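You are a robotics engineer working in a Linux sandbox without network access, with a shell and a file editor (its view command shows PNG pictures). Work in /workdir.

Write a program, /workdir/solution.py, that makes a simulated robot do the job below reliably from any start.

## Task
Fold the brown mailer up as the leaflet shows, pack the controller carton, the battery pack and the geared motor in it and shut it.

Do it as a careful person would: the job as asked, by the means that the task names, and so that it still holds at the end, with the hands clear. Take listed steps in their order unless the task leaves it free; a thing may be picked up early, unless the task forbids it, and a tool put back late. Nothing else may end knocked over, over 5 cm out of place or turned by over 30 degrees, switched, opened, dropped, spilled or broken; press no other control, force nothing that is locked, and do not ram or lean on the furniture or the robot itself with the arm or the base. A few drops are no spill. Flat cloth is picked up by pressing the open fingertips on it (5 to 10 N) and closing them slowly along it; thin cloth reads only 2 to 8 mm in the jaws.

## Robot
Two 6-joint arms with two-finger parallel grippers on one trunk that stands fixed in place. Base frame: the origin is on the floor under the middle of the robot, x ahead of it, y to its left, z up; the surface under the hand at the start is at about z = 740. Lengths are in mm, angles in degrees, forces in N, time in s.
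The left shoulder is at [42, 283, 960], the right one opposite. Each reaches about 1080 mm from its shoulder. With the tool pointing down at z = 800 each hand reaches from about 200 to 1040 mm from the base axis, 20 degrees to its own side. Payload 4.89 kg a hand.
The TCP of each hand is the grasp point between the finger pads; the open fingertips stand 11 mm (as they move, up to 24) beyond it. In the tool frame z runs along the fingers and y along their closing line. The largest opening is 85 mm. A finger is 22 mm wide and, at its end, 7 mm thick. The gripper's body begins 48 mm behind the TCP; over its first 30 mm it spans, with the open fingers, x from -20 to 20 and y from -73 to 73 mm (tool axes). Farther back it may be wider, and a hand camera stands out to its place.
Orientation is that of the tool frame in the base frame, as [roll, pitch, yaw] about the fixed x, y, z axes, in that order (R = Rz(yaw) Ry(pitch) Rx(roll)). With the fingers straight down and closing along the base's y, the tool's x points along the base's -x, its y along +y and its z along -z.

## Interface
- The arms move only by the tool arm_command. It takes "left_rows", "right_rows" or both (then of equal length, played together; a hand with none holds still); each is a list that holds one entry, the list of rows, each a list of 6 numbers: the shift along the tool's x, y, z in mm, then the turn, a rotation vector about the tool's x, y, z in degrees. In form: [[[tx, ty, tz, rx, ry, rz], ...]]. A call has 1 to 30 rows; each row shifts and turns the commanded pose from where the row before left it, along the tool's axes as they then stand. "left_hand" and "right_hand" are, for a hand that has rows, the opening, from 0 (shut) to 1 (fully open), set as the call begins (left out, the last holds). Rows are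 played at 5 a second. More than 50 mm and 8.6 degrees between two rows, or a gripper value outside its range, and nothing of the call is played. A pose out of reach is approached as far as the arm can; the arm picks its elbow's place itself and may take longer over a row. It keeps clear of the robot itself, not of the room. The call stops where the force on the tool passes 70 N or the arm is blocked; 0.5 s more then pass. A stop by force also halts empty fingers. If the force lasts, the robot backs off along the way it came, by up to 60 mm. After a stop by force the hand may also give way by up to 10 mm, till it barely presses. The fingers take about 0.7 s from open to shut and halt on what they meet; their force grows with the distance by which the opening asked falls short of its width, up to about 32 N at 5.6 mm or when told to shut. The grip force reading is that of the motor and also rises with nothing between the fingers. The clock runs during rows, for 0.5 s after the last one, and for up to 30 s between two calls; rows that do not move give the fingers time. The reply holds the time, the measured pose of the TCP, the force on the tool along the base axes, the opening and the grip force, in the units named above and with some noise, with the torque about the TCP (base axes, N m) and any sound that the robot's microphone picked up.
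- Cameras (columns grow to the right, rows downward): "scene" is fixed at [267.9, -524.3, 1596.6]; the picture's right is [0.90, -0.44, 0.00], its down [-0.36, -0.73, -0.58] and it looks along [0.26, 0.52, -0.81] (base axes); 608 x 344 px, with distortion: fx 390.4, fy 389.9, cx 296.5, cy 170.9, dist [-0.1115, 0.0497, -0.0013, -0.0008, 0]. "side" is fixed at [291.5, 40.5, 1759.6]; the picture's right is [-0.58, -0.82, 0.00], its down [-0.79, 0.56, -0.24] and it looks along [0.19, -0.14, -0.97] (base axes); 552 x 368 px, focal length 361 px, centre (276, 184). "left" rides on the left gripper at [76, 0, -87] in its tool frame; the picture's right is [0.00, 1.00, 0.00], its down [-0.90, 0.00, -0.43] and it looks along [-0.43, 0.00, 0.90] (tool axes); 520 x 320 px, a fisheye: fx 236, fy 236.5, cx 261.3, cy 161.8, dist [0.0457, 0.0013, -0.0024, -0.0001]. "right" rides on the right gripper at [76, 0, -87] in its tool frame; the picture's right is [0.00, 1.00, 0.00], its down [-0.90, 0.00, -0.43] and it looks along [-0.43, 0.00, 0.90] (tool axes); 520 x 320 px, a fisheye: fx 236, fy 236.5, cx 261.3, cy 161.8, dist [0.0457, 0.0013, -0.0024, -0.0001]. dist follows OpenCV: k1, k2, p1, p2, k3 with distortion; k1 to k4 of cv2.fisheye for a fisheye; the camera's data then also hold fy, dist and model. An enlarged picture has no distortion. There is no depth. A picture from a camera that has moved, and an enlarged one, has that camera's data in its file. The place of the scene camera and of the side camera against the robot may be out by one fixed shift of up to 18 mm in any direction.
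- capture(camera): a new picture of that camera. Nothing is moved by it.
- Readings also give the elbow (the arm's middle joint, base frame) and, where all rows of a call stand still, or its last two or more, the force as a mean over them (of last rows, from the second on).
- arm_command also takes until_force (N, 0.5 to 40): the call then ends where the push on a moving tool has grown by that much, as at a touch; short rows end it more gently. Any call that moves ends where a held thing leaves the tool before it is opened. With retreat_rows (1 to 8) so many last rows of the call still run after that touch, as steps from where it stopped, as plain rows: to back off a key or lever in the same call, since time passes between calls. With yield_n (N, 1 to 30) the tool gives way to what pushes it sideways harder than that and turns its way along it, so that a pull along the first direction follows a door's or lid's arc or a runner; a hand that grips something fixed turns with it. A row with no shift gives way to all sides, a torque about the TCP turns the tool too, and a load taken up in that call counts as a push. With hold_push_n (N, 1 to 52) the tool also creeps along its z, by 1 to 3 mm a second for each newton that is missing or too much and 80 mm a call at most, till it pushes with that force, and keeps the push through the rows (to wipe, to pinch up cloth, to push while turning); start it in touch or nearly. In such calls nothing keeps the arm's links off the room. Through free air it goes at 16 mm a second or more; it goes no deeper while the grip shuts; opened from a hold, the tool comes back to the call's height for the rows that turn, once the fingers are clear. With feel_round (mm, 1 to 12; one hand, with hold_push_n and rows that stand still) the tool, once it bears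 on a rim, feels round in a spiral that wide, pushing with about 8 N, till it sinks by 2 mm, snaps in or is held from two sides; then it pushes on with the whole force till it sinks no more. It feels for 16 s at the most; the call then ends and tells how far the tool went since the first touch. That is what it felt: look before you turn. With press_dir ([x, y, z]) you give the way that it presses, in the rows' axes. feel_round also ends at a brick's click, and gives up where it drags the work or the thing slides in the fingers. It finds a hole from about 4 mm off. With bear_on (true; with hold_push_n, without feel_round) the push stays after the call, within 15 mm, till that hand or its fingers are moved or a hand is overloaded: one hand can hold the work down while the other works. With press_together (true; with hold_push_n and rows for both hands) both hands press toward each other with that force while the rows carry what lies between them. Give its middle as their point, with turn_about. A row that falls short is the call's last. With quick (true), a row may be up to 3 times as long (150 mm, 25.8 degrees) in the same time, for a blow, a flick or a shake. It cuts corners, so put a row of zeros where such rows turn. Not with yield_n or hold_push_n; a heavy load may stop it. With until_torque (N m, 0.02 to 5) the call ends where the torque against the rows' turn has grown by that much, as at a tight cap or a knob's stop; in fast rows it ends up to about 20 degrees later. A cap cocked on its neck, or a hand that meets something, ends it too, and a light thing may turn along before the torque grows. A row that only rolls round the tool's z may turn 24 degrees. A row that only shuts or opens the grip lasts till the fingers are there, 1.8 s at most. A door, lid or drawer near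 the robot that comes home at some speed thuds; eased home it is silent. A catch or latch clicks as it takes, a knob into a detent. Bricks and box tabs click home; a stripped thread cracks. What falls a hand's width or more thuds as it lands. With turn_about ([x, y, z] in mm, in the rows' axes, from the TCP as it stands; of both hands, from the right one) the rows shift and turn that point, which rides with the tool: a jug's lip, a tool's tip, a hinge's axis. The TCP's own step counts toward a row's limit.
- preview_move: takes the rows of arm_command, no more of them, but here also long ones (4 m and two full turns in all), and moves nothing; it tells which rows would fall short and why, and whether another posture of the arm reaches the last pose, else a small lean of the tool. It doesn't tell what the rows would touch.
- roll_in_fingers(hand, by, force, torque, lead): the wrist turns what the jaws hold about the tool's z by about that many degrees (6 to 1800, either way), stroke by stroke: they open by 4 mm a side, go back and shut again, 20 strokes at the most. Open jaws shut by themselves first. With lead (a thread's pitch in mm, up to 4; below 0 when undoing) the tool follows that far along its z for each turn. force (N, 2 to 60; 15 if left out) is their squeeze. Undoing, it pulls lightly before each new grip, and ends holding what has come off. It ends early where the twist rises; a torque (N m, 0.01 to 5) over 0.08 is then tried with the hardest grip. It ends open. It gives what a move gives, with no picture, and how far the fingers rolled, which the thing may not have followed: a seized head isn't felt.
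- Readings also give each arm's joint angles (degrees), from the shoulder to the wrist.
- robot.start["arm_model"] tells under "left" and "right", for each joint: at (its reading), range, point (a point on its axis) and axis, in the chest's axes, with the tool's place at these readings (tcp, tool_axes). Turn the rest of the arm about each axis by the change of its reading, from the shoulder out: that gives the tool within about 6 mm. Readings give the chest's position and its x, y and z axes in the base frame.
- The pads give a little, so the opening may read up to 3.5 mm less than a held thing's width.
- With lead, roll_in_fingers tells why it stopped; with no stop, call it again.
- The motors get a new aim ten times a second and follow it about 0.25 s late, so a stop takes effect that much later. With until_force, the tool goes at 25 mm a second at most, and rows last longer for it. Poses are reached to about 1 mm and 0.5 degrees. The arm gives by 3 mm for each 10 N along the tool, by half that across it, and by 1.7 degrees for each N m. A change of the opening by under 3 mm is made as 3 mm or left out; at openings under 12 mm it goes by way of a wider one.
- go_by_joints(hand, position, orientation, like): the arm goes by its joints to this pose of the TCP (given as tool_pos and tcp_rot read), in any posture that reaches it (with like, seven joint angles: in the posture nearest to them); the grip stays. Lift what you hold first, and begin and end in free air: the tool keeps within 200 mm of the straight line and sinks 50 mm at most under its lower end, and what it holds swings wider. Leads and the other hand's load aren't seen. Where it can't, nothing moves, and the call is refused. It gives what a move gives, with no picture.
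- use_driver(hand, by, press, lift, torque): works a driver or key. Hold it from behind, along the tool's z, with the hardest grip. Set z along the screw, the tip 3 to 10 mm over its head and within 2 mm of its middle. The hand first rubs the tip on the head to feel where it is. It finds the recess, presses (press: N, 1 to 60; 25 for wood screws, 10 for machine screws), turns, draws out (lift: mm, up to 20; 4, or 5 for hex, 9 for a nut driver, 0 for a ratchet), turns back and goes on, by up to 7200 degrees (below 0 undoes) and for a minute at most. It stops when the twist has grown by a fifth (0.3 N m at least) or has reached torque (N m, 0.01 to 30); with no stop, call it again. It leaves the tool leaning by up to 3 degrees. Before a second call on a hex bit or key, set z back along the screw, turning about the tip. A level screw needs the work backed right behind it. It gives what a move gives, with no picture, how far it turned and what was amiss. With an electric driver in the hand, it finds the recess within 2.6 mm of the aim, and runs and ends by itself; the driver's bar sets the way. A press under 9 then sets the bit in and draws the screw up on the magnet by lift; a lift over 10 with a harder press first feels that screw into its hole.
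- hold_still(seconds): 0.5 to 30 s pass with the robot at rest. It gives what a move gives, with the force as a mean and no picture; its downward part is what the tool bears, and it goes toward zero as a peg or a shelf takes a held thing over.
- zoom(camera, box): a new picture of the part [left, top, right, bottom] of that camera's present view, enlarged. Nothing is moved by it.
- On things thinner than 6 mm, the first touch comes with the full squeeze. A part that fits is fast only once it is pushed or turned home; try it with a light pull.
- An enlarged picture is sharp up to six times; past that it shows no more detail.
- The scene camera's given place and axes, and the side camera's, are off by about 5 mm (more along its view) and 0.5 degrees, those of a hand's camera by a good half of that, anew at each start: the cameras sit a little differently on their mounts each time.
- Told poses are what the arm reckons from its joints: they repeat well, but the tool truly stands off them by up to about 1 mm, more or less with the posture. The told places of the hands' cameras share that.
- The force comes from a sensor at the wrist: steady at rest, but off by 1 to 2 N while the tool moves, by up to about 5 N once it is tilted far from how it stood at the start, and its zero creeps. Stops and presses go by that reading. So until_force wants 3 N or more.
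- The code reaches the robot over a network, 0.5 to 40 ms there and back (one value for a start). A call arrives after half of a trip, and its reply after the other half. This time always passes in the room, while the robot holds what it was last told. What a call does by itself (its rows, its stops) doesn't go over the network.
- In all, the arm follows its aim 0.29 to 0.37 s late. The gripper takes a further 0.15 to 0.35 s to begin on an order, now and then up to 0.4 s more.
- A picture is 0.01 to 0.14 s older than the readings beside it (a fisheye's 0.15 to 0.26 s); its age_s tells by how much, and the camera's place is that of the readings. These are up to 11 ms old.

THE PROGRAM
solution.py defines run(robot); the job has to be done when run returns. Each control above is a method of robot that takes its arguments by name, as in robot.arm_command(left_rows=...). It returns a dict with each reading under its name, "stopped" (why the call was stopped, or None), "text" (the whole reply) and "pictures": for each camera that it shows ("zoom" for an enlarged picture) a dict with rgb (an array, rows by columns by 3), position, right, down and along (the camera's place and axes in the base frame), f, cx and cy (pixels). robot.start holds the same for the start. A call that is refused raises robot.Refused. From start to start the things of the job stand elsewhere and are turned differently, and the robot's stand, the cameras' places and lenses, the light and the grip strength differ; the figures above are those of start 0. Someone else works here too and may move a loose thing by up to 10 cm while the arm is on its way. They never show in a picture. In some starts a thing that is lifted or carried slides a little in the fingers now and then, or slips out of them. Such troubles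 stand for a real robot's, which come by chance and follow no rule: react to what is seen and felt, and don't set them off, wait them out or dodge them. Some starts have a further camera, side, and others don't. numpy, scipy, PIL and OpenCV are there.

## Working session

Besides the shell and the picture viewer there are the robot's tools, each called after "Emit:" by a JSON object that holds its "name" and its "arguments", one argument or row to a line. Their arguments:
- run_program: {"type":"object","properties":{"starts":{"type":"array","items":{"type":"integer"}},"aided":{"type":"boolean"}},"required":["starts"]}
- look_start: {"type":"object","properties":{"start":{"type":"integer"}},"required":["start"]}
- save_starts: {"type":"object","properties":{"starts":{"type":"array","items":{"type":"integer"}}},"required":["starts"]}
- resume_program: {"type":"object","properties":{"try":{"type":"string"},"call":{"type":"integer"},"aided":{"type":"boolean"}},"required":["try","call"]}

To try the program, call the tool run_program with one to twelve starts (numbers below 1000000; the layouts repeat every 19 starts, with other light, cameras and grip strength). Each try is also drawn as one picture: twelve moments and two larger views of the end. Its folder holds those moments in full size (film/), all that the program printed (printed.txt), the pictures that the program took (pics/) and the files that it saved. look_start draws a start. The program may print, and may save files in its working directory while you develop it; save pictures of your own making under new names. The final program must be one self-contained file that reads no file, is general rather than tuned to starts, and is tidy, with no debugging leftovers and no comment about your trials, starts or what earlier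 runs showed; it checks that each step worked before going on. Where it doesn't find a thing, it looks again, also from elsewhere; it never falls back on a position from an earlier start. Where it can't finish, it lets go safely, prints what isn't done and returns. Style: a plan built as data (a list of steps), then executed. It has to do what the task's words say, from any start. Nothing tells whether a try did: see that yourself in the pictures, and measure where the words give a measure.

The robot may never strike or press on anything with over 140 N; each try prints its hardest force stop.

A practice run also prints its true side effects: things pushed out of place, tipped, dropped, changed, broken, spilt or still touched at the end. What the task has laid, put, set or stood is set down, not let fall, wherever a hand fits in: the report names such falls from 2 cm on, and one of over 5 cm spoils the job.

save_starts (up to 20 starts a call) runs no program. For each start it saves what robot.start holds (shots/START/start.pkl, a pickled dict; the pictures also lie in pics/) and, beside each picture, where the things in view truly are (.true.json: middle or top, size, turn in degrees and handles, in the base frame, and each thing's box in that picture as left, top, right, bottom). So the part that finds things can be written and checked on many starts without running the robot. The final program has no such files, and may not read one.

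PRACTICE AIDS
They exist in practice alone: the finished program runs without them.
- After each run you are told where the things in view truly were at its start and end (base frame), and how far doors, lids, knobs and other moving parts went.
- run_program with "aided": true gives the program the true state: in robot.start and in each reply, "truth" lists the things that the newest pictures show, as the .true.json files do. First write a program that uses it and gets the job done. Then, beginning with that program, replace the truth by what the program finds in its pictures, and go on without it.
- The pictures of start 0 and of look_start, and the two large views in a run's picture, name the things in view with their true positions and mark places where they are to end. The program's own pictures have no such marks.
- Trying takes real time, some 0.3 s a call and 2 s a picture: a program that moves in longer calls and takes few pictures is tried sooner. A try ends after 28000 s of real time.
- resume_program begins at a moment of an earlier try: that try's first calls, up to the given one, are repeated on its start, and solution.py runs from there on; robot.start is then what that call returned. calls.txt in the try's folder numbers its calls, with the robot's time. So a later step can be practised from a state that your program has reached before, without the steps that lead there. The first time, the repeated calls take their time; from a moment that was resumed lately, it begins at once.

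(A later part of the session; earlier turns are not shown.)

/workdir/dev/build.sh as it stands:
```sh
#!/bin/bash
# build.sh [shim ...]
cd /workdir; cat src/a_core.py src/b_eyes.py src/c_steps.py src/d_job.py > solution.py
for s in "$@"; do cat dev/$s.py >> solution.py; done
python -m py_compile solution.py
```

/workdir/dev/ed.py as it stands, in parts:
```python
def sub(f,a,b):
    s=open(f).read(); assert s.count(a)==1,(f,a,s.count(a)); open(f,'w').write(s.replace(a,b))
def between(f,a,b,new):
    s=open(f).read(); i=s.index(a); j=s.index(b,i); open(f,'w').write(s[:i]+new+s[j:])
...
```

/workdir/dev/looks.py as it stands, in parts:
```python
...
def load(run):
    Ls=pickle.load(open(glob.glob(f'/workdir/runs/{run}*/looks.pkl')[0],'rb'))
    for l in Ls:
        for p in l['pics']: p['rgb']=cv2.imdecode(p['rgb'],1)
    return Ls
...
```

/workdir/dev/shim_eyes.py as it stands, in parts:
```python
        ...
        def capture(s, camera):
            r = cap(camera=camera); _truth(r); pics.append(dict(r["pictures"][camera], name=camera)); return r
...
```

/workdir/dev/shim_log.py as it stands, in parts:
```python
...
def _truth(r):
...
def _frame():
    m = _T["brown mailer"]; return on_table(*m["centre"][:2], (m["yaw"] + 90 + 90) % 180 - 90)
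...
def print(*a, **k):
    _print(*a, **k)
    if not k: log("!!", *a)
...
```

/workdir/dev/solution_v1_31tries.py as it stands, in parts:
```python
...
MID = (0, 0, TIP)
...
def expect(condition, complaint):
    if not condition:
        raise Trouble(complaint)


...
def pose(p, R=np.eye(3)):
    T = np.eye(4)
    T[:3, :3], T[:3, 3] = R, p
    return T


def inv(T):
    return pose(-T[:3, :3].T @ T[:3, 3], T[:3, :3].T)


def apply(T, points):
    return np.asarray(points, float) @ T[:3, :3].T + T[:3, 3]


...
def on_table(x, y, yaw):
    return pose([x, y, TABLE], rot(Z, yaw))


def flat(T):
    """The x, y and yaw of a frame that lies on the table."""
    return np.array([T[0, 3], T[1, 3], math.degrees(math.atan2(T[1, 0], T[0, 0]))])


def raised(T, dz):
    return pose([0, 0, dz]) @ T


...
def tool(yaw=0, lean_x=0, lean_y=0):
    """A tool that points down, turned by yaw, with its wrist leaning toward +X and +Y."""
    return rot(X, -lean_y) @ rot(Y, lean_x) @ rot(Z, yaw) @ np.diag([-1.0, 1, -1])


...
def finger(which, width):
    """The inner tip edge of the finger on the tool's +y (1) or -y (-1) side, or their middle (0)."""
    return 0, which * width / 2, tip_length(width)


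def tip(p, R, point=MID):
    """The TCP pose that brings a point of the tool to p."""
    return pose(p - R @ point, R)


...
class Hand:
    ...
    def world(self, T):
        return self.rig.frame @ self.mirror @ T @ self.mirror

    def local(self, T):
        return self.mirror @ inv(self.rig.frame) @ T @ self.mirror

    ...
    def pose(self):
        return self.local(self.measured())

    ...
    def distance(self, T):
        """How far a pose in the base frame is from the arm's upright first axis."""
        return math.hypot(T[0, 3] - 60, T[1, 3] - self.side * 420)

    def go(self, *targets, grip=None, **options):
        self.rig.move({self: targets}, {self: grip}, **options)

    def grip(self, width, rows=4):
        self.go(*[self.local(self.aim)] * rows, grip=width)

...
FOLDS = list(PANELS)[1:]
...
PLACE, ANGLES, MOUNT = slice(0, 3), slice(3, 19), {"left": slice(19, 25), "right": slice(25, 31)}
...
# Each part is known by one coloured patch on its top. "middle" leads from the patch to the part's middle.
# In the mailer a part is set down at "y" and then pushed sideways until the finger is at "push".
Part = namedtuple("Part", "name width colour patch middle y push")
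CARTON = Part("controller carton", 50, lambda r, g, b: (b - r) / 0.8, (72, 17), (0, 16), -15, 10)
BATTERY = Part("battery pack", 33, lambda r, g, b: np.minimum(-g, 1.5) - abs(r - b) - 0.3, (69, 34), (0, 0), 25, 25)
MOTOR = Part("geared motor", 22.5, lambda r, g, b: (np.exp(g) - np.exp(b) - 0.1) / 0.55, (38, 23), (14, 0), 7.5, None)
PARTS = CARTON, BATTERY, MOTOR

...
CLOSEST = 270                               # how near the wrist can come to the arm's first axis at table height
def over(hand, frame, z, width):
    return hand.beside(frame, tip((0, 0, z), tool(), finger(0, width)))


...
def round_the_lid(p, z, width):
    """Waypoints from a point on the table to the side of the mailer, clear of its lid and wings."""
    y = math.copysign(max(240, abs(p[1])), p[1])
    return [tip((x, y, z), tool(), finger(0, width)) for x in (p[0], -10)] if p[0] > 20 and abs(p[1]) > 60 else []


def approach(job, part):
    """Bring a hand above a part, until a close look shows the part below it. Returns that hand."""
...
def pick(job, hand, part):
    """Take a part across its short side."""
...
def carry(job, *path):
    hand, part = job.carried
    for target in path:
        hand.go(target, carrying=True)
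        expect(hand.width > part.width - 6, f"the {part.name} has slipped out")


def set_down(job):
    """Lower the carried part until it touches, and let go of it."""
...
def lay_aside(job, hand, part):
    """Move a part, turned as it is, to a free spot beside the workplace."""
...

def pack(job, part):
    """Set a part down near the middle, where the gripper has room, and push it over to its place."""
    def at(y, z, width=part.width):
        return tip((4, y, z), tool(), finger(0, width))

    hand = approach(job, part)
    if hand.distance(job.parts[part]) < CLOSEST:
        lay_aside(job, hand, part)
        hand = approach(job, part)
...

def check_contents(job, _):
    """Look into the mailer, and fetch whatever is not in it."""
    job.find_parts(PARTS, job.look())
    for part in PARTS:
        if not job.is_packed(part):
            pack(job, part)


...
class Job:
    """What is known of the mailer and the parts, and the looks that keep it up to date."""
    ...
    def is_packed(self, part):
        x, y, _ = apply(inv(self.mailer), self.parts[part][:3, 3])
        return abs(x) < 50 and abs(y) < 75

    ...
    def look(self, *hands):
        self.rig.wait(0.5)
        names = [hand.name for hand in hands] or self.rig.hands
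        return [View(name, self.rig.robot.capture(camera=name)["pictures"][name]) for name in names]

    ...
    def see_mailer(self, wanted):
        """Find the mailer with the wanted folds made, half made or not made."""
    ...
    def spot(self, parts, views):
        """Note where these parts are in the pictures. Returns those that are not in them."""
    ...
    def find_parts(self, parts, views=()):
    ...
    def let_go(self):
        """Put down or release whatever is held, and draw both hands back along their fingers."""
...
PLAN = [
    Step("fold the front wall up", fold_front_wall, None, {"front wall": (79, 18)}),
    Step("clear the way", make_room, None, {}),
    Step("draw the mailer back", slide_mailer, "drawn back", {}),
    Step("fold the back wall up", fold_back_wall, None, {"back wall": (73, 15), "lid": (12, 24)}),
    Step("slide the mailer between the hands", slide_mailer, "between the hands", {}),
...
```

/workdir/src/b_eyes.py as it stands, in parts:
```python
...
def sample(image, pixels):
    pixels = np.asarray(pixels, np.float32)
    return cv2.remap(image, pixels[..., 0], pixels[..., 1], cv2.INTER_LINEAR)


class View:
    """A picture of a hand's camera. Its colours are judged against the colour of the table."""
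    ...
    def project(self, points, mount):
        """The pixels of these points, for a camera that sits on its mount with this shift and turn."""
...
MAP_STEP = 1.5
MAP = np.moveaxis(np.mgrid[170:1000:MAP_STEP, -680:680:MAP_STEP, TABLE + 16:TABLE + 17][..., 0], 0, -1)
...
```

```bash
cd /workdir; ls dev; echo; cat dev/x.py | head -50; echo; cat dev/shim_eyes.py; cat dev/ed.py
```

```text
D.pkl
build.sh
dry.py
dry2.py
dry3.py
dry4.py
e1.py
e10.py
e11.py
e12.py
e13.py
e14.py
e15.py
e16.py
e17.py
e18.py
e19.py
e2.py
e20.py
e21.py
e22.py
e23.py
e24.py
e25.py
e26.py
e27.py
e28.py
e29.py
e3.py
e30.py
e31.py
e32.py
e33.py
e34.py
e35.py
e4.py
e5.py
e6.py
e7.py
e8.py
e9.py
ed.py
geo.py
kin.py
lib0.py
lib1.py
looks.py
ortho.py
p1.py
p2.py
p3.py
p4.py
p5.py
p6.py
p7.py
rep.sh
sheet.py
shim_eyes.py
shim_log.py
shim_resume.py
shim_truth.py
solution_v1_31tries.py
t1.py
t2.py
t3.py
t4.py
t5.py
t6.py
t7.py
t8.py
x.py


def run(robot):
    job = Job(robot); rig = job.rig; _truth(robot.start); rig.frame = _frame(); job.state[:3] = flat(rig.frame); job.stand_back()
    hand = job.hand_at_front(); holder = hand.other
    edge = (-11, 0, TIP)
    def at(r, z): return tip((-59 - r, -28, z), tool(-4, 2), edge)
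    V = dict(P=(-5, -3, 1.5), Q=(-15, -3, 9), R=(-15, -3, 1.5), S=(-5, -3, 9), T=(-3, -3, 1.5))
    res = {k: [] for k in V}
    for rep in range(8):
        for k, (depth, pre, mm) in V.items():
            rig.frame = _frame()
            def on_floor(z, dx=0): return tip((35 + dx, 30, z), tool(-90, 0, 35), (11, 0, TIP))
            log("==", k); before = rig.frame
            try:
                rig.move({holder: [on_floor(60), on_floor(20), on_floor(20), on_floor(20)], hand: [at(75, 60), at(72, 20)]}, {holder: 0, hand: 0})
                rig.move({holder: [*map(on_floor, np.linspace(8, depth, 6)), on_floor(depth, pre)], hand: [at(70, 6), at(68, -1)]}, {})
                idle, r = hand.force[0], 62.5
                for _ in range(5):
                    hand.go(at(r, -1), mm=2)
                    push = -(hand.force[0] - idle)
                    if push > 11: break
                    r -= min(3.5, (13 - push) / 2.5)
                hand.go(at(r - (1.3 if mm > 5 else 0.4), 7), mm=mm)
                res[k].append("%.0f/%.0f/%.0f:%.0f" % (push, -hand.force[0] + idle, flat(inv(before) @ _frame())[0], _angles().get("front wall", -9)))
            except Trouble as t: res[k].append("STOP")
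            hand.go(at(72, 7), at(72, 25), at(55, 25), at(55, 0), at(55, 20), mm=15); holder.go(on_floor(20))
            if flat(_frame())[0] > 420:
                holder.go(on_floor(-3), mm=5); holder.go(on_floor(-3, -30), mm=3); holder.go(on_floor(20, -30))
    for k in V: print(k, *res[k])



# ======================= dev: log what the eyes see
import time as _t
_look = Job.look
def _lk(self, *hands):
    cap = self.rig.robot.capture; pics = []
    class R:
        def capture(s, camera):
            r = cap(camera=camera); _truth(r); pics.append(dict(r["pictures"][camera], name=camera)); return r
        def __getattr__(s, k): return getattr(real, k)
    real = self.rig.robot; self.rig.robot = R()
    try: v = _look(self, *hands)
    finally: self.rig.robot = real
    f = sys._getframe(1)
    while f.f_code.co_name == "look_from": f = f.f_back
    _keep(f.f_code.co_name, pics, self, state=self.state.copy(), expected=dict(self.expected), wanted=f.f_locals.get("wanted"), frame=self.rig.frame); return v
Job.look = _lk
def _after(name):
    real = getattr(Job, name)
    def f(self, *a):
        out = real(self, *a); o = f"   seen {flat(self.mailer)} {_brief(self.folds)}"
        if "brown mailer" in _T:
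            A = _angles(); o += f" ERR {flat(inv(_frame()) @ self.mailer)} " + _brief({n: v - A[n] for n, v in self.folds.items() if n in A and abs(v - A[n]) > 4})
        log(o, *([self.state[19:], {p.name[0]: flat(F) for p, F in self.parts.items()}] if name == "survey" else [])); return out
    setattr(Job, name, f)
_after("see_mailer"); _after("survey")
_spot = Job.spot
def _sp(self, parts, views):
    out = _spot(self, parts, views)
    for part in parts if views and sys._getframe(2).f_code.co_name != "survey" else []:
        if part in out: log("   part", part.name, "MISSING"); continue
        F = self.parts[part]; t = _T.get(part.name)
        log("   part", part.name, flat(inv(self.mailer) @ F).round(), *(["ERR", flat(inv(on_table(*t["centre"][:2], (t["yaw"] + 90) % 180 - 90)) @ F).round(), t["centre"][2], t["tilt"]] if t else []))
    return out
Job.spot = _sp
def sub(f,a,b):
    s=open(f).read(); assert s.count(a)==1,(f,a,s.count(a)); open(f,'w').write(s.replace(a,b))
def between(f,a,b,new):
    s=open(f).read(); i=s.index(a); j=s.index(b,i); open(f,'w').write(s[:i]+new+s[j:])
a='/workdir/src/a_core.py'; b='/workdir/src/b_eyes.py'; c='/workdir/src/c_steps.py'; d='/workdir/src/d_job.py'
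```

```bash
cd /workdir; python - <<'E'
import cv2, numpy as np
d='runs/072_start90417/pics/'
ims=[cv2.imread(d+n) for n in ('282_right.png','303_right.png','308_right.png','322_right.png')]
cv2.imwrite('/tmp/m.png', np.vstack([np.hstack(ims[:2]),np.hstack(ims[2:])]))
E
```

```text
(no output)
```

View /tmp/m.png

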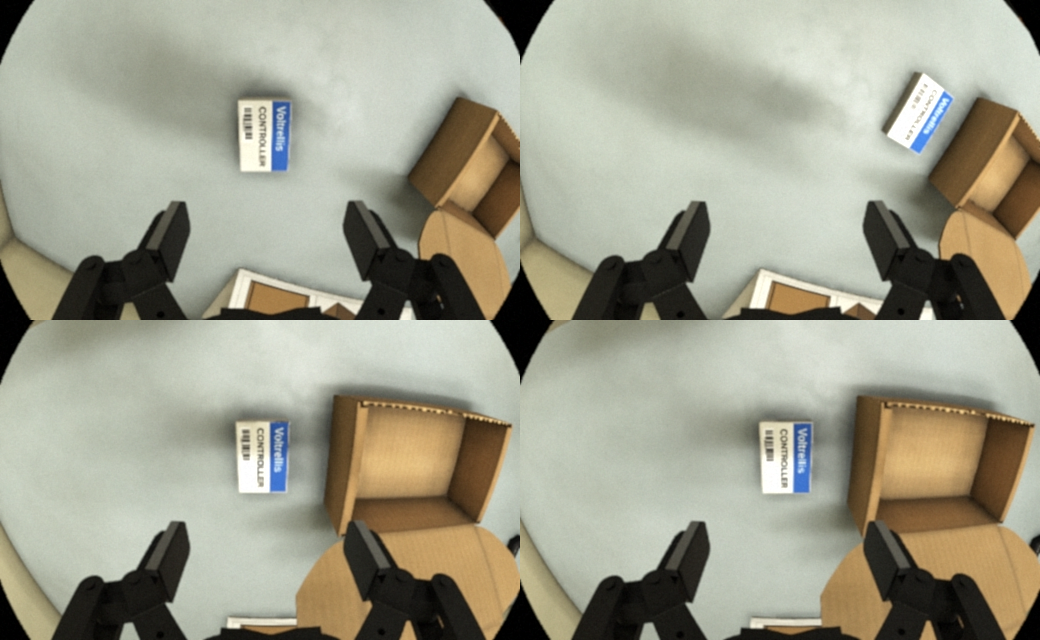

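```bash
cd /workdir; cat dev/shim_resume.py; cat > dev/x.py <<'E'


def _resume(robot, done="press the right tabs home"):
    job = Job(robot); rig = job.rig; _truth(robot.start)
    for step in PLAN:
        job.expected.update(step.folds)
        if step.name == done: break
    job.look(rig.hands["right"])
    rig.frame = _frame(); job.state[:3] = flat(rig.frame); job.state[ANGLES] = [job.expected[f][0] for f in FOLDS]
    job.places = {"drawn back": rig.frame, "between the hands": rig.frame}
    return job

def run(robot):
    job = _resume(robot); rig = job.rig; hand = rig.hands["right"]
    job.spot([CARTON], job.look(hand))
    try: pick(job, hand, CARTON)
    except Trouble as t: print(t)
    log(rig.reply["text"]); job.look(hand); robot.capture(camera="scene")
    print(_T["controller carton"], _T.get("geared motor"), _T.get("battery pack"))
E
dev/build.sh shim_log shim_eyes x
```

```text
# ======================= dev: resume
def resumed(robot):
    job = Job(robot); _truth(robot.start); job.folds = {n: 0 for n in ("front wall", "back wall", "lid", "tuck flap")}
    _shots(job, ("scene",)); _adopt(job); job.choose_places()
    return job, job.rig.hands["left"], job.rig.hands["right"]
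def steps(job, first, last=99):
    for step in PLAN[first:last + 1]:
        if not job.carry_out(step): print("gave up", step.name); return
```

Emit:
{"name": "resume_program", "arguments": {
  "try": "072_start90417",
  "call": 265,
  "aided": true
}}

```text
start 90417: the program ran to its end; ended at 466 s after 9 calls; force stops 0; side effects: kit mailer right roll is still touched; picture: runs/073_start90417/film.png
truly, at the start (base frame, mm): brown mailer middle [401.0, -99.0, 741.0], turned -88.0 degrees; controller carton middle [532.0, -337.0, 749.0], turned 23.0 degrees; brown mailer inside top [405.0, -99.0, 743.0], turned -88.0 degrees; battery pack middle [644.0, 273.0, 749.0], turned 14.0 degrees; geared motor middle [453.0, 297.0, 749.0], turned 12.0 degrees; brown mailer right lid wing middle [587.0, -198.0, 741.0], turned to 0.0 degrees (shut 90.0, open 0.0); brown mailer left back ear middle [487.0, 21.0, 741.0], turned to 0.0 degrees (shut 90.0, open 0.0); brown mailer left inner wall middle [394.0, 98.0, 741.0], turned to 0.0 degrees (shut 90.0, open 0.0); brown mailer left lid wing middle [579.0, 14.0, 741.0], turned to 0.0 degrees (shut 90.0, open 0.0); brown mailer left wall top middle [395.0, 63.0, 741.0], turned to 0.0 degrees (shut 90.0, open 0.0); brown mailer right back ear middle [496.0, -212.0, 741.0], turned to 0.0 degrees (shut 90.0, open 0.0); leaflet middle [833.0, -112.0, 873.0], turned -94.0 degrees; brown mailer left outer wall middle [397.0, 27.0, 741.0], turned to -0.0 degrees (shut 90.0, open 0.0); brown mailer lid middle [583.0, -92.0, 741.0], turned to -0.0 degrees (shut 90.0, open 0.0); brown mailer tuck flap middle [669.0, -89.0, 741.0], turned to -0.0 degrees (shut 90.0, open 0.0); brown mailer back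 wall middle [493.0, -95.0, 741.0], turned to -0.0 degrees (shut 90.0, open 0.0)
truly, at the end (base frame, mm): brown mailer middle [440.0, -82.0, 741.0], turned -92.0 degrees; controller carton middle [438.0, -246.0, 749.0], turned -2.0 degrees; brown mailer inside top [444.0, -82.0, 743.0], turned -92.0 degrees; battery pack middle [644.0, 273.0, 749.0], turned 14.0 degrees; geared motor middle [453.0, 297.0, 749.0], turned 12.0 degrees; brown mailer right outer wall middle [437.0, -175.0, 774.0], turned to 89.6 degrees (shut 90.0, open 0.0); brown mailer right inner wall middle [438.0, -168.0, 774.0], turned to 85.9 degrees (shut 90.0, open 0.0); brown mailer right back ear middle [471.0, -173.0, 773.0], turned to 89.5 degrees (shut 90.0, open 0.0); brown mailer right wall top middle [438.0, -172.0, 806.0], turned to 93.5 degrees (shut 90.0, open 0.0); brown mailer right front ear middle [404.0, -171.0, 773.0], turned to 89.5 degrees (shut 90.0, open 0.0); brown mailer right lid wing middle [525.0, -190.0, 857.0], turned to 0.0 degrees (shut 90.0, open 0.0); brown mailer back wall middle [499.0, -83.0, 774.0], turned to 89.1 degrees (shut 90.0, open 0.0); brown mailer front wall middle [381.0, -80.0, 774.0], turned to 89.3 degrees (shut 90.0, open 0.0); brown mailer lid middle [527.0, -84.0, 857.0], turned to -27.6 degrees (shut 90.0, open 0.0); brown mailer left lid wing middle [531.0, 22.0, 857.0], turned to -0.8 degrees (shut 90.0, open 0.0); brown mailer left inner wall middle [442.0, 5.0, 774.0], turned to 86.5 degrees (shut 90.0, open 0.0)
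truly, parts that move: brown mailer right lid wing turns from 90 (shut) to 0 (open) degrees: 0 at the start, 0 to 0 on the way, 0 at the end; brown mailer left back ear turns from 90 (shut) to 0 (open) degrees: 0 at the start, -1.4 to 148.3 on the way, 89.5 at the end; brown mailer left inner wall turns from 90 (shut) to 0 (open) degrees: 0 at the start, 0 to 111.2 on the way, 86.5 at the end; brown mailer left lid wing turns from 90 (shut) to 0 (open) degrees: 0 at the start, -0.8 to 0.1 on the way, -0.8 at the end; brown mailer left wall top turns from 90 (shut) to 0 (open) degrees: 0 at the start, 0 to 98.8 on the way, 92.9 at the end; brown mailer right back ear turns from 90 (shut) to 0 (open) degrees: 0 at the start, -1.4 to 148 on the way, 89.5 at the end; brown mailer left outer wall turns from 90 (shut) to 0 (open) degrees: -0 at the start, -0.2 to 90.4 on the way, 89.6 at the end; brown mailer lid turns from 90 (shut) to 0 (open) degrees: -0 at the start, -54.3 to 26.9 on the way, -27.6 at the end
a finger has come down on the controller carton
{'name': 'controller carton', 'centre': [438.0, -246.0, 749.0], 'size': [74.0, 50.0, 18.0], 'yaw': -2.0, 'tilt': 0, 'foot_top_z': [740.0, 758.0]} {'name': 'geared motor', 'centre': [453.0, 297.0, 749.0], 'size': [66.0, 36.0, 19.0], 'yaw': 12.0, 'tilt': 0, 'foot_top_z': [740.0, 759.0]} {'name': 'battery pack', 'centre': [644.0, 273.0, 749.0], 'size': [68.0, 33.0, 18.0], 'yaw': 14.0, 'tilt': 0, 'foot_top_z': [740.0, 758.0]}
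```

```bash
cd /workdir; cut -c1-170 runs/073_start90417/log.txt | head -14; python - <<'E'
import cv2, numpy as np, glob
fs=sorted(glob.glob('runs/073_start90417/pics/*.png'))[-2:]
ims=[cv2.imread(f) for f in fs]; h=400
cv2.imwrite('/tmp/m.png', np.hstack([cv2.resize(i,(int(i.shape[1]*h/i.shape[0]),h)) for i in ims]))
E
grep -n "class\|^def " dev/kin.py
```

```text
   part controller carton [   4. -162.    2.] ERR [0. 2. 2.] 749.0 0
463 pick:809 R(4,162,42) w85.3 | bw=89 fw=89 l=-28 rbe=90 rfe=90 riw=86 row=90 rwt=94
465 pick:810 R(5,162,22) e1,0,7 w85.3 | liw=86 stopped in row 6 (right hand): the force on the tool changed by as much as was asked; the 
!! a finger has come down on the controller carton
time: 464.9
left_tool_pos: [440.4, 88.1, 1072.2]
left_tcp_rot: [-179.9, 22.0, 90.0]
left_force: [-0.3, 0.1, -0.5]
left_ft_torque: [-0.03, -0.04, 0.01]
left_gripper_width: 0.0
left_grip_force: 26.2
left_joint angles: [15.1, -6.7, 0.0, 110.8, 110.0, 68.8, -73.8]
left_elbow: [11.1, 426.2, 1381.8]
right_tool_pos: [439.1, -243.8, 773.5]
3:def layouts():
12:class Arm:
```

View /tmp/m.png

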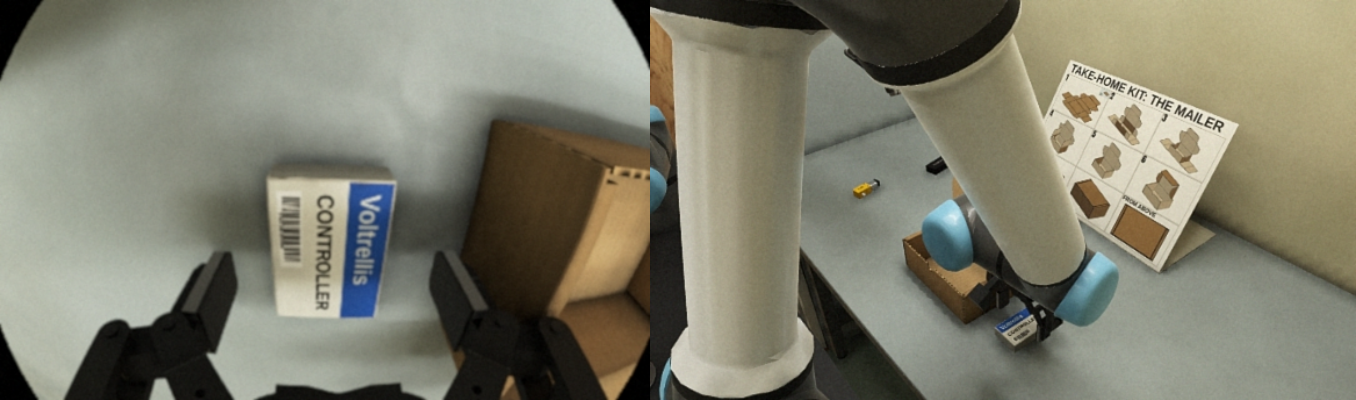

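```bash
cd /workdir; cat > dev/e36.py <<'E'
exec(open('/workdir/dev/ed.py').read())
sub(b,'''# In the mailer a part is set down at "y" and then pushed sideways until the finger is at "push".
Part = namedtuple("Part", "name width colour patch middle y push")
CARTON = Part("controller carton", 50, lambda r, g, b: (b - r) / 0.8, (72, 17), (0, 16), -15, 10)
BATTERY = Part("battery pack", 33, lambda r, g, b: np.minimum(-g, 1.5) - abs(r - b) - 0.3, (69, 34), (0, 0), 25, 25)
MOTOR = Part("geared motor", 22.5, lambda r, g, b: (np.exp(g) - np.exp(b) - 0.1) / 0.55, (38, 23), (14, 0), 7.5, None)
''','''# In the mailer a part is set down at "y" and then pushed sideways to "berth".
Part = namedtuple("Part", "name width colour patch middle y berth")
CARTON = Part("controller carton", 50, lambda r, g, b: (b - r) / 0.8, (72, 17), (0, 16), -15, -47.5)
BATTERY = Part("battery pack", 33, lambda r, g, b: np.minimum(-g, 1.5) - abs(r - b) - 0.3, (69, 34), (0, 0), 25, 54)
MOTOR = Part("geared motor", 22.5, lambda r, g, b: (np.exp(g) - np.exp(b) - 0.1) / 0.55, (38, 23), (14, 0), 7.5, 7.5)
''')
between(c,'def pack(job, part):','def check_contents','''def drag(hand, start, end, lean):
    """Press a fingertip on a part that lies where the open hand has no room, and draw it along."""
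    def at(point, z):
        return tip((*point, z), tool(-90, 0, lean))

    hand.go(at(start, 150), at(start, 72), grip=0)
    hand.go(at(start, 14), mm=4, until_force=6)
    hand.go(at(end, apply(hand.pose, MID)[2] - 2), mm=10)
    hand.go(at(end, 150))


def free_part(job, part):
    """Get a part away from the mailer's walls and from the robot's shoulder. Returns the hand above it."""
    hand = approach(job, part)
    x, y, _ = hand.local(job.parts[part])[:3, 3]
    if -150 < x < 220 and y < 180 and not job.is_packed(part):
        drag(hand, (x, max(y - 8, 109 if abs(x) < 75 else 0)), (x, 215), 20)
        job.parts[part] = hand.world(pose([0, 220 - y, 0]) @ hand.local(job.parts[part]))
    elif hand.distance(job.parts[part]) < CLOSEST:
        lay_aside(job, hand, part)
    else:
        return hand
    return approach(job, part)


def put_in(job, hand, part):
    """Set a part down near the middle, where the gripper has room, and push it over to its berth."""
    def at(y, z, width=part.width):
        return tip((4, y, z), tool(), finger(0, width))

    pick(job, hand, part)
    start, y, berth = hand.pose[:3, 3], hand.side * part.y, hand.side * part.berth
    if abs(start[1]) > 100:
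        side = math.copysign(165, start[1])
        carry(job, *round_the_lid(start, 35, part.width), at(side, 35), at(side, 92))
    else:
        carry(job, raised(hand.pose, 57))
    carry(job, at(y, 92), at(y, 36))
    set_down(job)
    if berth != y:
        away = math.copysign(1, y)
        behind, pushed = y - away * (part.width / 2 + 18), berth - away * (part.width / 2 + 12.5)
        hand.go(*[at(behind, 35, 0)] * 4, at(behind, 9, 0), grip=0)
        hand.go(at(pushed, 9, 0), mm=6)
        hand.go(at(pushed - 8 * away, 12, 0), at(behind, 60, 0))


def pack(job, part):
    """Bring a part to its berth, from the table or from where it has slipped to, and see that it is in."""
    hand = free_part(job, part)
    x, y, _ = hand.local(job.parts[part])[:3, 3]
    if not job.is_packed(part):
        put_in(job, hand, part)
    elif math.hypot(x - 4, y - hand.side * part.berth) > 8:
        drag(hand, (np.clip(x, -12, 12), min(y, 62)), (4, hand.side * part.berth - max(0, y - 62)), 0)
    above = tip((4, hand.side * part.y, 135), tool(), finger(0, 85))
    hand.go(above)
    hand.grip(85)
    missing = job.spot([part], job.look(hand))
    hand.go(raised(above, 125))
    job.find_parts(missing)
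    expect(job.is_packed(part), f"the {part.name} is not in the mailer")


''')
E
python dev/e36.py
cat > dev/shim_drop.py <<'E'


def _resume(robot, done="press the right tabs home"):
    job = Job(robot); rig = job.rig; _truth(robot.start)
    for step in PLAN:
        job.expected.update(step.folds)
        if step.name == done: break
    job.look(rig.hands["right"])
    rig.frame = _frame(); job.state[:3] = flat(rig.frame); job.state[ANGLES] = [job.expected[f][0] for f in FOLDS]
    job.expected["lid"] = (-28, 30)
    job.places = {"drawn back": rig.frame, "between the hands": rig.frame}
    job.find_parts(PARTS)
    return job

def _where(part):
    t = _T[part.name]; F = on_table(*t["centre"][:2], t["yaw"]); return F, t

def _drop(job, part, y, z=92):
    hand = free_part(job, part)
    def at(y, z): return tip((4, y, z), tool(), finger(0, part.width))
    pick(job, hand, part)
    carry(job, *round_the_lid(hand.pose[:3, 3], 35, part.width), at(165, 35), at(165, z), at(y, z))
    hand.grip(part.width + 12, 6); job.carried = None
    job.let_go(); job.see_mailer({}); job.rig.robot.capture(camera="scene")
    F, t = _where(part); print("DROP", part.name, y, "->", flat(inv(job.mailer) @ F).round(), t["centre"][2], "tilt", t["tilt"], t["foot_top_z"])
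E
cat > dev/x.py <<'E'


def run(robot):
    job = _resume(robot)
    for y in (150, 125, 108, 100):
        for part in PARTS:
            try:
                _drop(job, part, y)
                hand = free_part(job, part)
                F, t = _where(part); print("   freed", flat(inv(job.mailer) @ F).round(), t["tilt"])
                if part is not CARTON:
                    pick(job, hand, part); spot = job.mailer @ pose([-20 if part is MOTOR else 100, 330, 0])
                    carry(job, over(hand, spot, 35, part.width), over(hand, spot, 12, part.width)); set_down(job); job.parts[part] = spot
                job.let_go()
            except Trouble as t:
                print("   TROUBLE", t); job.let_go()
E
dev/build.sh shim_log shim_eyes shim_drop x
```

```text
(no output)
```

Emit:
{"name": "resume_program", "arguments": {
  "try": "072_start90417",
  "call": 265,
  "aided": true
}}

```text
start 90417: the program ran to its end; ended at 1259 s after 472 calls; force stops 0; side effects: km controller was dropped, not set down; km pack was dropped, not set down; km motor was dropped, not set down; controller carton was let fall 8 cm into its place; battery pack was let fall 7 cm into its place; geared motor was let fall 6 cm into its place; picture: runs/074_start90417/film.png
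truly, at the start (base frame, mm): brown mailer middle [401.0, -99.0, 741.0], turned -88.0 degrees; controller carton middle [532.0, -337.0, 749.0], turned 23.0 degrees; brown mailer inside top [405.0, -99.0, 743.0], turned -88.0 degrees; battery pack middle [644.0, 273.0, 749.0], turned 14.0 degrees; geared motor middle [453.0, 297.0, 749.0], turned 12.0 degrees; brown mailer right lid wing middle [587.0, -198.0, 741.0], turned to 0.0 degrees (shut 90.0, open 0.0); brown mailer left back ear middle [487.0, 21.0, 741.0], turned to 0.0 degrees (shut 90.0, open 0.0); brown mailer left inner wall middle [394.0, 98.0, 741.0], turned to 0.0 degrees (shut 90.0, open 0.0); brown mailer left lid wing middle [579.0, 14.0, 741.0], turned to 0.0 degrees (shut 90.0, open 0.0); brown mailer left wall top middle [395.0, 63.0, 741.0], turned to 0.0 degrees (shut 90.0, open 0.0); brown mailer right back ear middle [496.0, -212.0, 741.0], turned to 0.0 degrees (shut 90.0, open 0.0); leaflet middle [833.0, -112.0, 873.0], turned -94.0 degrees; brown mailer left outer wall middle [397.0, 27.0, 741.0], turned to -0.0 degrees (shut 90.0, open 0.0); brown mailer lid middle [583.0, -92.0, 741.0], turned to -0.0 degrees (shut 90.0, open 0.0); brown mailer tuck flap middle [669.0, -89.0, 741.0], turned to -0.0 degrees (shut 90.0, open 0.0); brown mailer back wall middle [493.0, -95.0, 741.0], turned to -0.0 degrees (shut 90.0, open 0.0)
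truly, at the end (base frame, mm): brown mailer middle [445.0, -70.0, 741.0], turned -90.0 degrees; controller carton middle [436.0, -243.0, 749.0], turned 2.0 degrees; brown mailer inside top [449.0, -70.0, 743.0], turned -90.0 degrees; battery pack middle [445.0, 59.0, 749.0], turned 13.0 degrees; geared motor middle [448.0, 108.0, 749.0], turned -29.0 degrees; brown mailer left lid wing middle [532.0, 37.0, 857.0], turned to -0.7 degrees (shut 90.0, open 0.0); brown mailer right lid wing middle [533.0, -176.0, 857.0], turned to -0.1 degrees (shut 90.0, open 0.0); brown mailer tuck flap middle [574.0, -69.0, 933.0], turned to -0.4 degrees (shut 90.0, open 0.0); brown mailer right wall top middle [445.0, -160.0, 806.0], turned to 93.4 degrees (shut 90.0, open 0.0); brown mailer left wall top middle [445.0, 20.0, 806.0], turned to 90.8 degrees (shut 90.0, open 0.0); brown mailer lid middle [532.0, -69.0, 857.0], turned to -27.8 degrees (shut 90.0, open 0.0); brown mailer right outer wall middle [445.0, -163.0, 774.0], turned to 89.6 degrees (shut 90.0, open 0.0); brown mailer left outer wall middle [445.0, 24.0, 774.0], turned to 89.6 degrees (shut 90.0, open 0.0); brown mailer left inner wall middle [445.0, 17.0, 774.0], turned to 88.5 degrees (shut 90.0, open 0.0); brown mailer right inner wall middle [445.0, -156.0, 774.0], turned to 86.0 degrees (shut 90.0, open 0.0); brown mailer right front ear middle [412.0, -160.0, 773.0], turned to 89.5 degrees (shut 90.0, open 0.0)
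truly, parts that move: brown mailer right lid wing turns from 90 (shut) to 0 (open) degrees: 0 at the start, -0.1 to 0 on the way, -0.1 at the end; brown mailer left back ear turns from 90 (shut) to 0 (open) degrees: 0 at the start, 0 to 89.5 on the way, 89.5 at the end; brown mailer left inner wall turns from 90 (shut) to 0 (open) degrees: 0 at the start, 0 to 88.5 on the way, 88.5 at the end; brown mailer left lid wing turns from 90 (shut) to 0 (open) degrees: 0 at the start, -0.8 to 0 on the way, -0.7 at the end; brown mailer left wall top turns from 90 (shut) to 0 (open) degrees: 0 at the start, 0 to 93 on the way, 90.8 at the end; brown mailer right back ear turns from 90 (shut) to 0 (open) degrees: 0 at the start, 0 to 89.5 on the way, 89.5 at the end; brown mailer left outer wall turns from 90 (shut) to 0 (open) degrees: -0 at the start, -0 to 89.6 on the way, 89.6 at the end; brown mailer lid turns from 90 (shut) to 0 (open) degrees: -0 at the start, -27.9 to -0 on the way, -27.8 at the end
DROP controller carton 150 -> [   5. -152.    1.] 749.0 tilt 0 [740.0, 758.0]
   freed [   5. -212.    1.] 0
DROP battery pack 150 -> [  6. 152.  -4.] 749.0 tilt 0 [740.0, 758.0]
   freed [  3. 226.  -4.] 0
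DROP geared motor 150 -> [ -2. 150.   6.] 749.0 tilt 0 [740.0, 759.0]
   freed [ -2. 153.   6.] 0
   TROUBLE a finger has come down on the geared motor
DROP controller carton 125 -> [   4. -124.   -0.] 749.0 tilt 0 [740.0, 758.0]
   freed [   4. -208.    1.] 0
DROP battery pack 125 -> [  8. 114.  -0.] 749.0 tilt 180 [740.0, 758.0]
   freed [  8. 117.  -1.] 180
   TROUBLE the battery pack is not in the jaws
   TROUBLE stopped in row 6 (left hand): the held thing left the tool; the commanded pose is now the measured one
DROP controller carton 108 -> [  -3. -165.    2.] 749.0 tilt 180 [740.0, 758.0]
   TROUBLE not to be found: controller carton
   TROUBLE the battery pack is not in the jaws
DROP geared motor 108 -> [ -3. 100.  -0.] 836.0 tilt 0 [826.0, 846.0]
   freed [ -3. 100.  -0.] 0
   TROUBLE not to be found: controller carton
   TROUBLE the battery pack is not below the hand
DROP geared motor 100 -> [  7. 174. -31.] 758.0 tilt 15 [740.0, 775.0]
   freed [  7. 174. -31.] 15
   TROUBLE a finger has come down on the geared motor
```

```bash
cd /workdir; grep -n "drag\|^!!\|part " runs/074_start90417/log.txt | cut -c1-125 | sed 's/stopped in row.*/STOP/' | grep -v "drag:8[0-9]* .*,150)" | sed -n 18,75p; python - <<'E'
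import cv2, numpy as np, glob
fs=sorted(glob.glob('runs/074_start90417/pics/*scene.png')); print(fs)
ims=[cv2.resize(cv2.imread(f)[130:344,130:450],None,fx=1.25,fy=1.25) for f in fs[-6:]]
cv2.imwrite('/tmp/m.png', np.vstack([np.hstack(ims[:3]),np.hstack(ims[3:6])]))
E
```

```text
64:!! DROP battery pack 150 -> [  6. 152.  -4.] 749.0 tilt 0 [740.0, 758.0]
66:   part battery pack MISSING
69:   part battery pack [  5. 149.  -5.] ERR [-1. -3. -1.] 749.0 0
72:   part battery pack [  4. 149.  -6.] ERR [-2. -3. -2.] 749.0 0
73:607 drag:858 L(5,139,72) e1,-2,-0 w0.0 |  @3,-1,-0 t0
74:610 drag:859 L(6,139,22) e2,-2,8 w0.0 | rbe=90 @3,-1,-0 t0 STOP
75:613 drag:860 L(4,215,21) e-0,-0,2 F-0,-2,6 w0.0 |  @3,-1,-0 t0
78:   part battery pack [  2. 224.  -4.] ERR [-0. -2.  0.] 749.0 0
79:!!    freed [  3. 226.  -4.] 0
94:   part geared motor [  7. 375.  13.] ERR [ 1. -4. -1.] 749.0 0
109:!! DROP geared motor 150 -> [ -2. 150.   6.] 749.0 tilt 0 [740.0, 759.0]
111:   part geared motor [ -0. 143.   2.] ERR [ 1. -8. -4.] 749.0 0
115:   part geared motor [ -2. 145.   2.] ERR [-0. -5. -4.] 749.0 0
116:690 drag:858 L(-3,138,72) w0.0 |  @4,-2,-0 t0
117:693 drag:859 L(-3,138,22) e-1,0,8 w0.0 |  @4,-2,-0 t0 STOP
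118:695 drag:860 L(-2,215,21) w0.0 |  @4,-2,-0 t0
121:   part geared motor [ -1. 148.   2.] ERR [ 0. -5. -4.] 749.0 0
125:   part geared motor [ -1. 149.   2.] ERR [ 0. -5. -4.] 749.0 0
126:!!    freed [ -2. 153.   6.] 0
129:!!    TROUBLE a finger has come down on the geared motor
135:   part controller carton [   6. -208.    2.] ERR [0. 3. 1.] 749.0 0
150:!! DROP controller carton 125 -> [   4. -124.   -0.] 749.0 tilt 0 [740.0, 758.0]
152:   part controller carton [   5. -122.    2.] ERR [1. 2. 2.] 749.0 0
156:   part controller carton [   5. -122.    2.] ERR [1. 2. 2.] 749.0 0
157:770 drag:858 R(5,112,72) e1,-2,-0 w0.0 |  @3,-2,-0 t0
158:774 drag:859 R(5,112,21) e1,-2,7 w0.0 |  @3,-2,-0 t0 STOP
159:777 drag:860 R(5,215,21) e0,0,2 F-1,-4,7 w0.0 |  @3,-2,-0 t0
162:   part controller carton [   4. -206.    2.] ERR [1. 2. 1.] 749.0 0
163:!!    freed [   4. -208.    1.] 0
169:   part battery pack [101. 328.   2.] ERR [ 0. -1.  1.] 749.0 0
186:!! DROP battery pack 125 -> [  8. 114.  -0.] 749.0 tilt 180 [740.0, 758.0]
188:   part battery pack MISSING
191:   part battery pack [  9. 109.   1.] ERR [ 1. -4.  1.] 749.0 180
194:   part battery pack [  6. 110.  -1.] ERR [-3. -4. -0.] 749.0 180
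195:845 drag:858 L(4,110,72) w0.0 |  @4,-1,1 t0
196:848 drag:859 L(5,110,21) e-1,1,8 w0.0 |  @4,-1,1 t0 STOP
197:851 drag:860 L(6,214,18) w0.0 |  @4,-1,1 t0
200:   part battery pack [  9. 115.  -1.] ERR [ 0. -2. -0.] 749.0 180
204:   part battery pack [  6. 112.   1.] ERR [-2. -5.  2.] 749.0 180
205:!!    freed [  8. 117.  -1.] 180
209:!!    TROUBLE the battery pack is not in the jaws
215:   part geared motor [ -9. 229.  46.] ERR [-1. -2. -0.] 749.0 0
219:   part geared motor [ -6. 229.  46.] ERR [ 1. -4. -0.] 749.0 0
225:!!    TROUBLE STOP
231:   part controller carton [  -0. -200.    1.] ERR [-0.  2.  1.] 749.0 0
246:!! DROP controller carton 108 -> [  -3. -165.    2.] 749.0 tilt 180 [740.0, 758.0]
248:   part controller carton MISSING
251:   part controller carton MISSING
253:   part controller carton MISSING
255:   part controller carton MISSING
257:   part controller carton MISSING
259:!!    TROUBLE not to be found: controller carton
262:   part battery pack [ -1. 108.  -0.] ERR [-2. -3.  0.] 749.0 180
263:984 drag:858 L(-1,108,72) w0.0 |  @3,-1,-0 t0
264:987 drag:859 L(-1,108,21) e0,-1,7 w0.0 |  @3,-1,-0 t0 STOP
265:990 drag:860 L(-1,215,20) w0.0 |  @3,-1,-0 t0
266:992 drag:861 L(-1,215,151) w0.0 |  @3,-1,-0 t0
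268:   part battery pack [  2. 111.  -0.] ERR [-0. -3.  0.] 749.0 180
['runs/074_start90417/pics/346_scene.png', 'runs/074_start90417/pics/389_scene.png', 'runs/074_start90417/pics/443_scene.png', 'runs/074_start90417/pics/491_scene.png', 'runs/074_start90417/pics/533_scene.png', 'runs/074_start90417/pics/603_scene.png', 'runs/074_start90417/pics/669_scene.png', 'runs/074_start90417/pics/771_scene.png']
```

View /tmp/m.png

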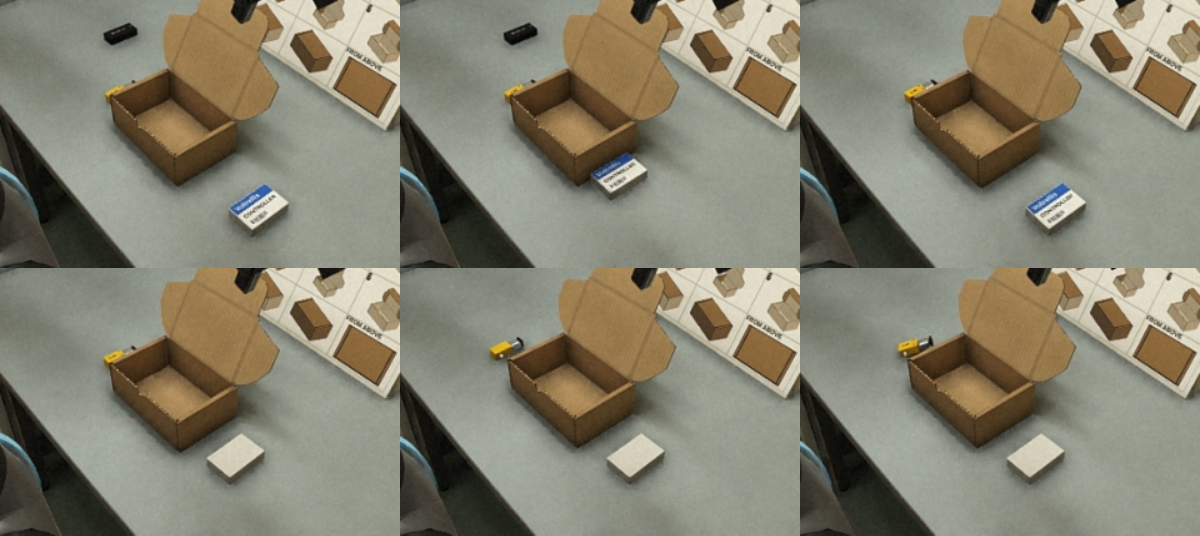

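```bash
cd /workdir; cat > /tmp/w.py <<'E'
import pickle, sys, cv2, numpy as np
exec(open('src/a_core.py').read()+open('src/b_eyes.py').read())
L=pickle.load(open('runs/074_start90417/looks.pkl','rb'))
L=[l for l in L if l['truth'].get('controller carton',{}).get('tilt')==180 and l['tag']!='see_mailer']
print([l['tag'] for l in L])
out=[]
for l in L[:3]:
    p=[p for p in l['pics'] if p['name']=='right']
    if not p: continue
    p=dict(p[0]); p['rgb']=cv2.imdecode(p['rgb'],1); v=View('right',p)
    px=v.project(MAP.reshape(-1,3),np.zeros(6)).reshape(*MAP.shape[:2],2); t=sample(v.tint,px)
    c=l['truth']['controller carton']['centre']; i,j=((np.array(c[:2])-MAP[0,0,:2])/MAP_STEP).astype(int)
    print(t[i-5:i+5,j-5:j+5].mean((0,1)).round(2), t[i-5:i+5,j-35:j-25].mean((0,1)).round(2), t[i+35:i+45,j-5:j+5].mean((0,1)).round(2))
    out.append(p['rgb'][...,::-1])
cv2.imwrite('/tmp/m.png',np.hstack(out[:2]))
E
python /tmp/w.py; ls runs/*/looks.pkl | wc -l
```

```text
['approach', 'find_parts', 'find_parts', 'find_parts', 'find_parts', 'approach', 'approach', 'approach', 'approach', 'approach', 'approach', 'approach', 'find_parts', 'find_parts', 'find_parts', 'find_parts', 'approach', 'find_parts', 'approach', 'find_parts', 'approach', 'find_parts', 'approach', 'find_parts', 'approach', 'approach', 'approach', 'approach', 'approach']
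[0.23 0.18 0.15] [-0.05 -0.04 -0.05] [0.01 0.01 0.02]
[0.22 0.18 0.23] [0.07 0.06 0.06] [0.15 0.13 0.15]
[0.21 0.17 0.24] [0.1  0.09 0.1 ] [0.08 0.07 0.08]
33
```

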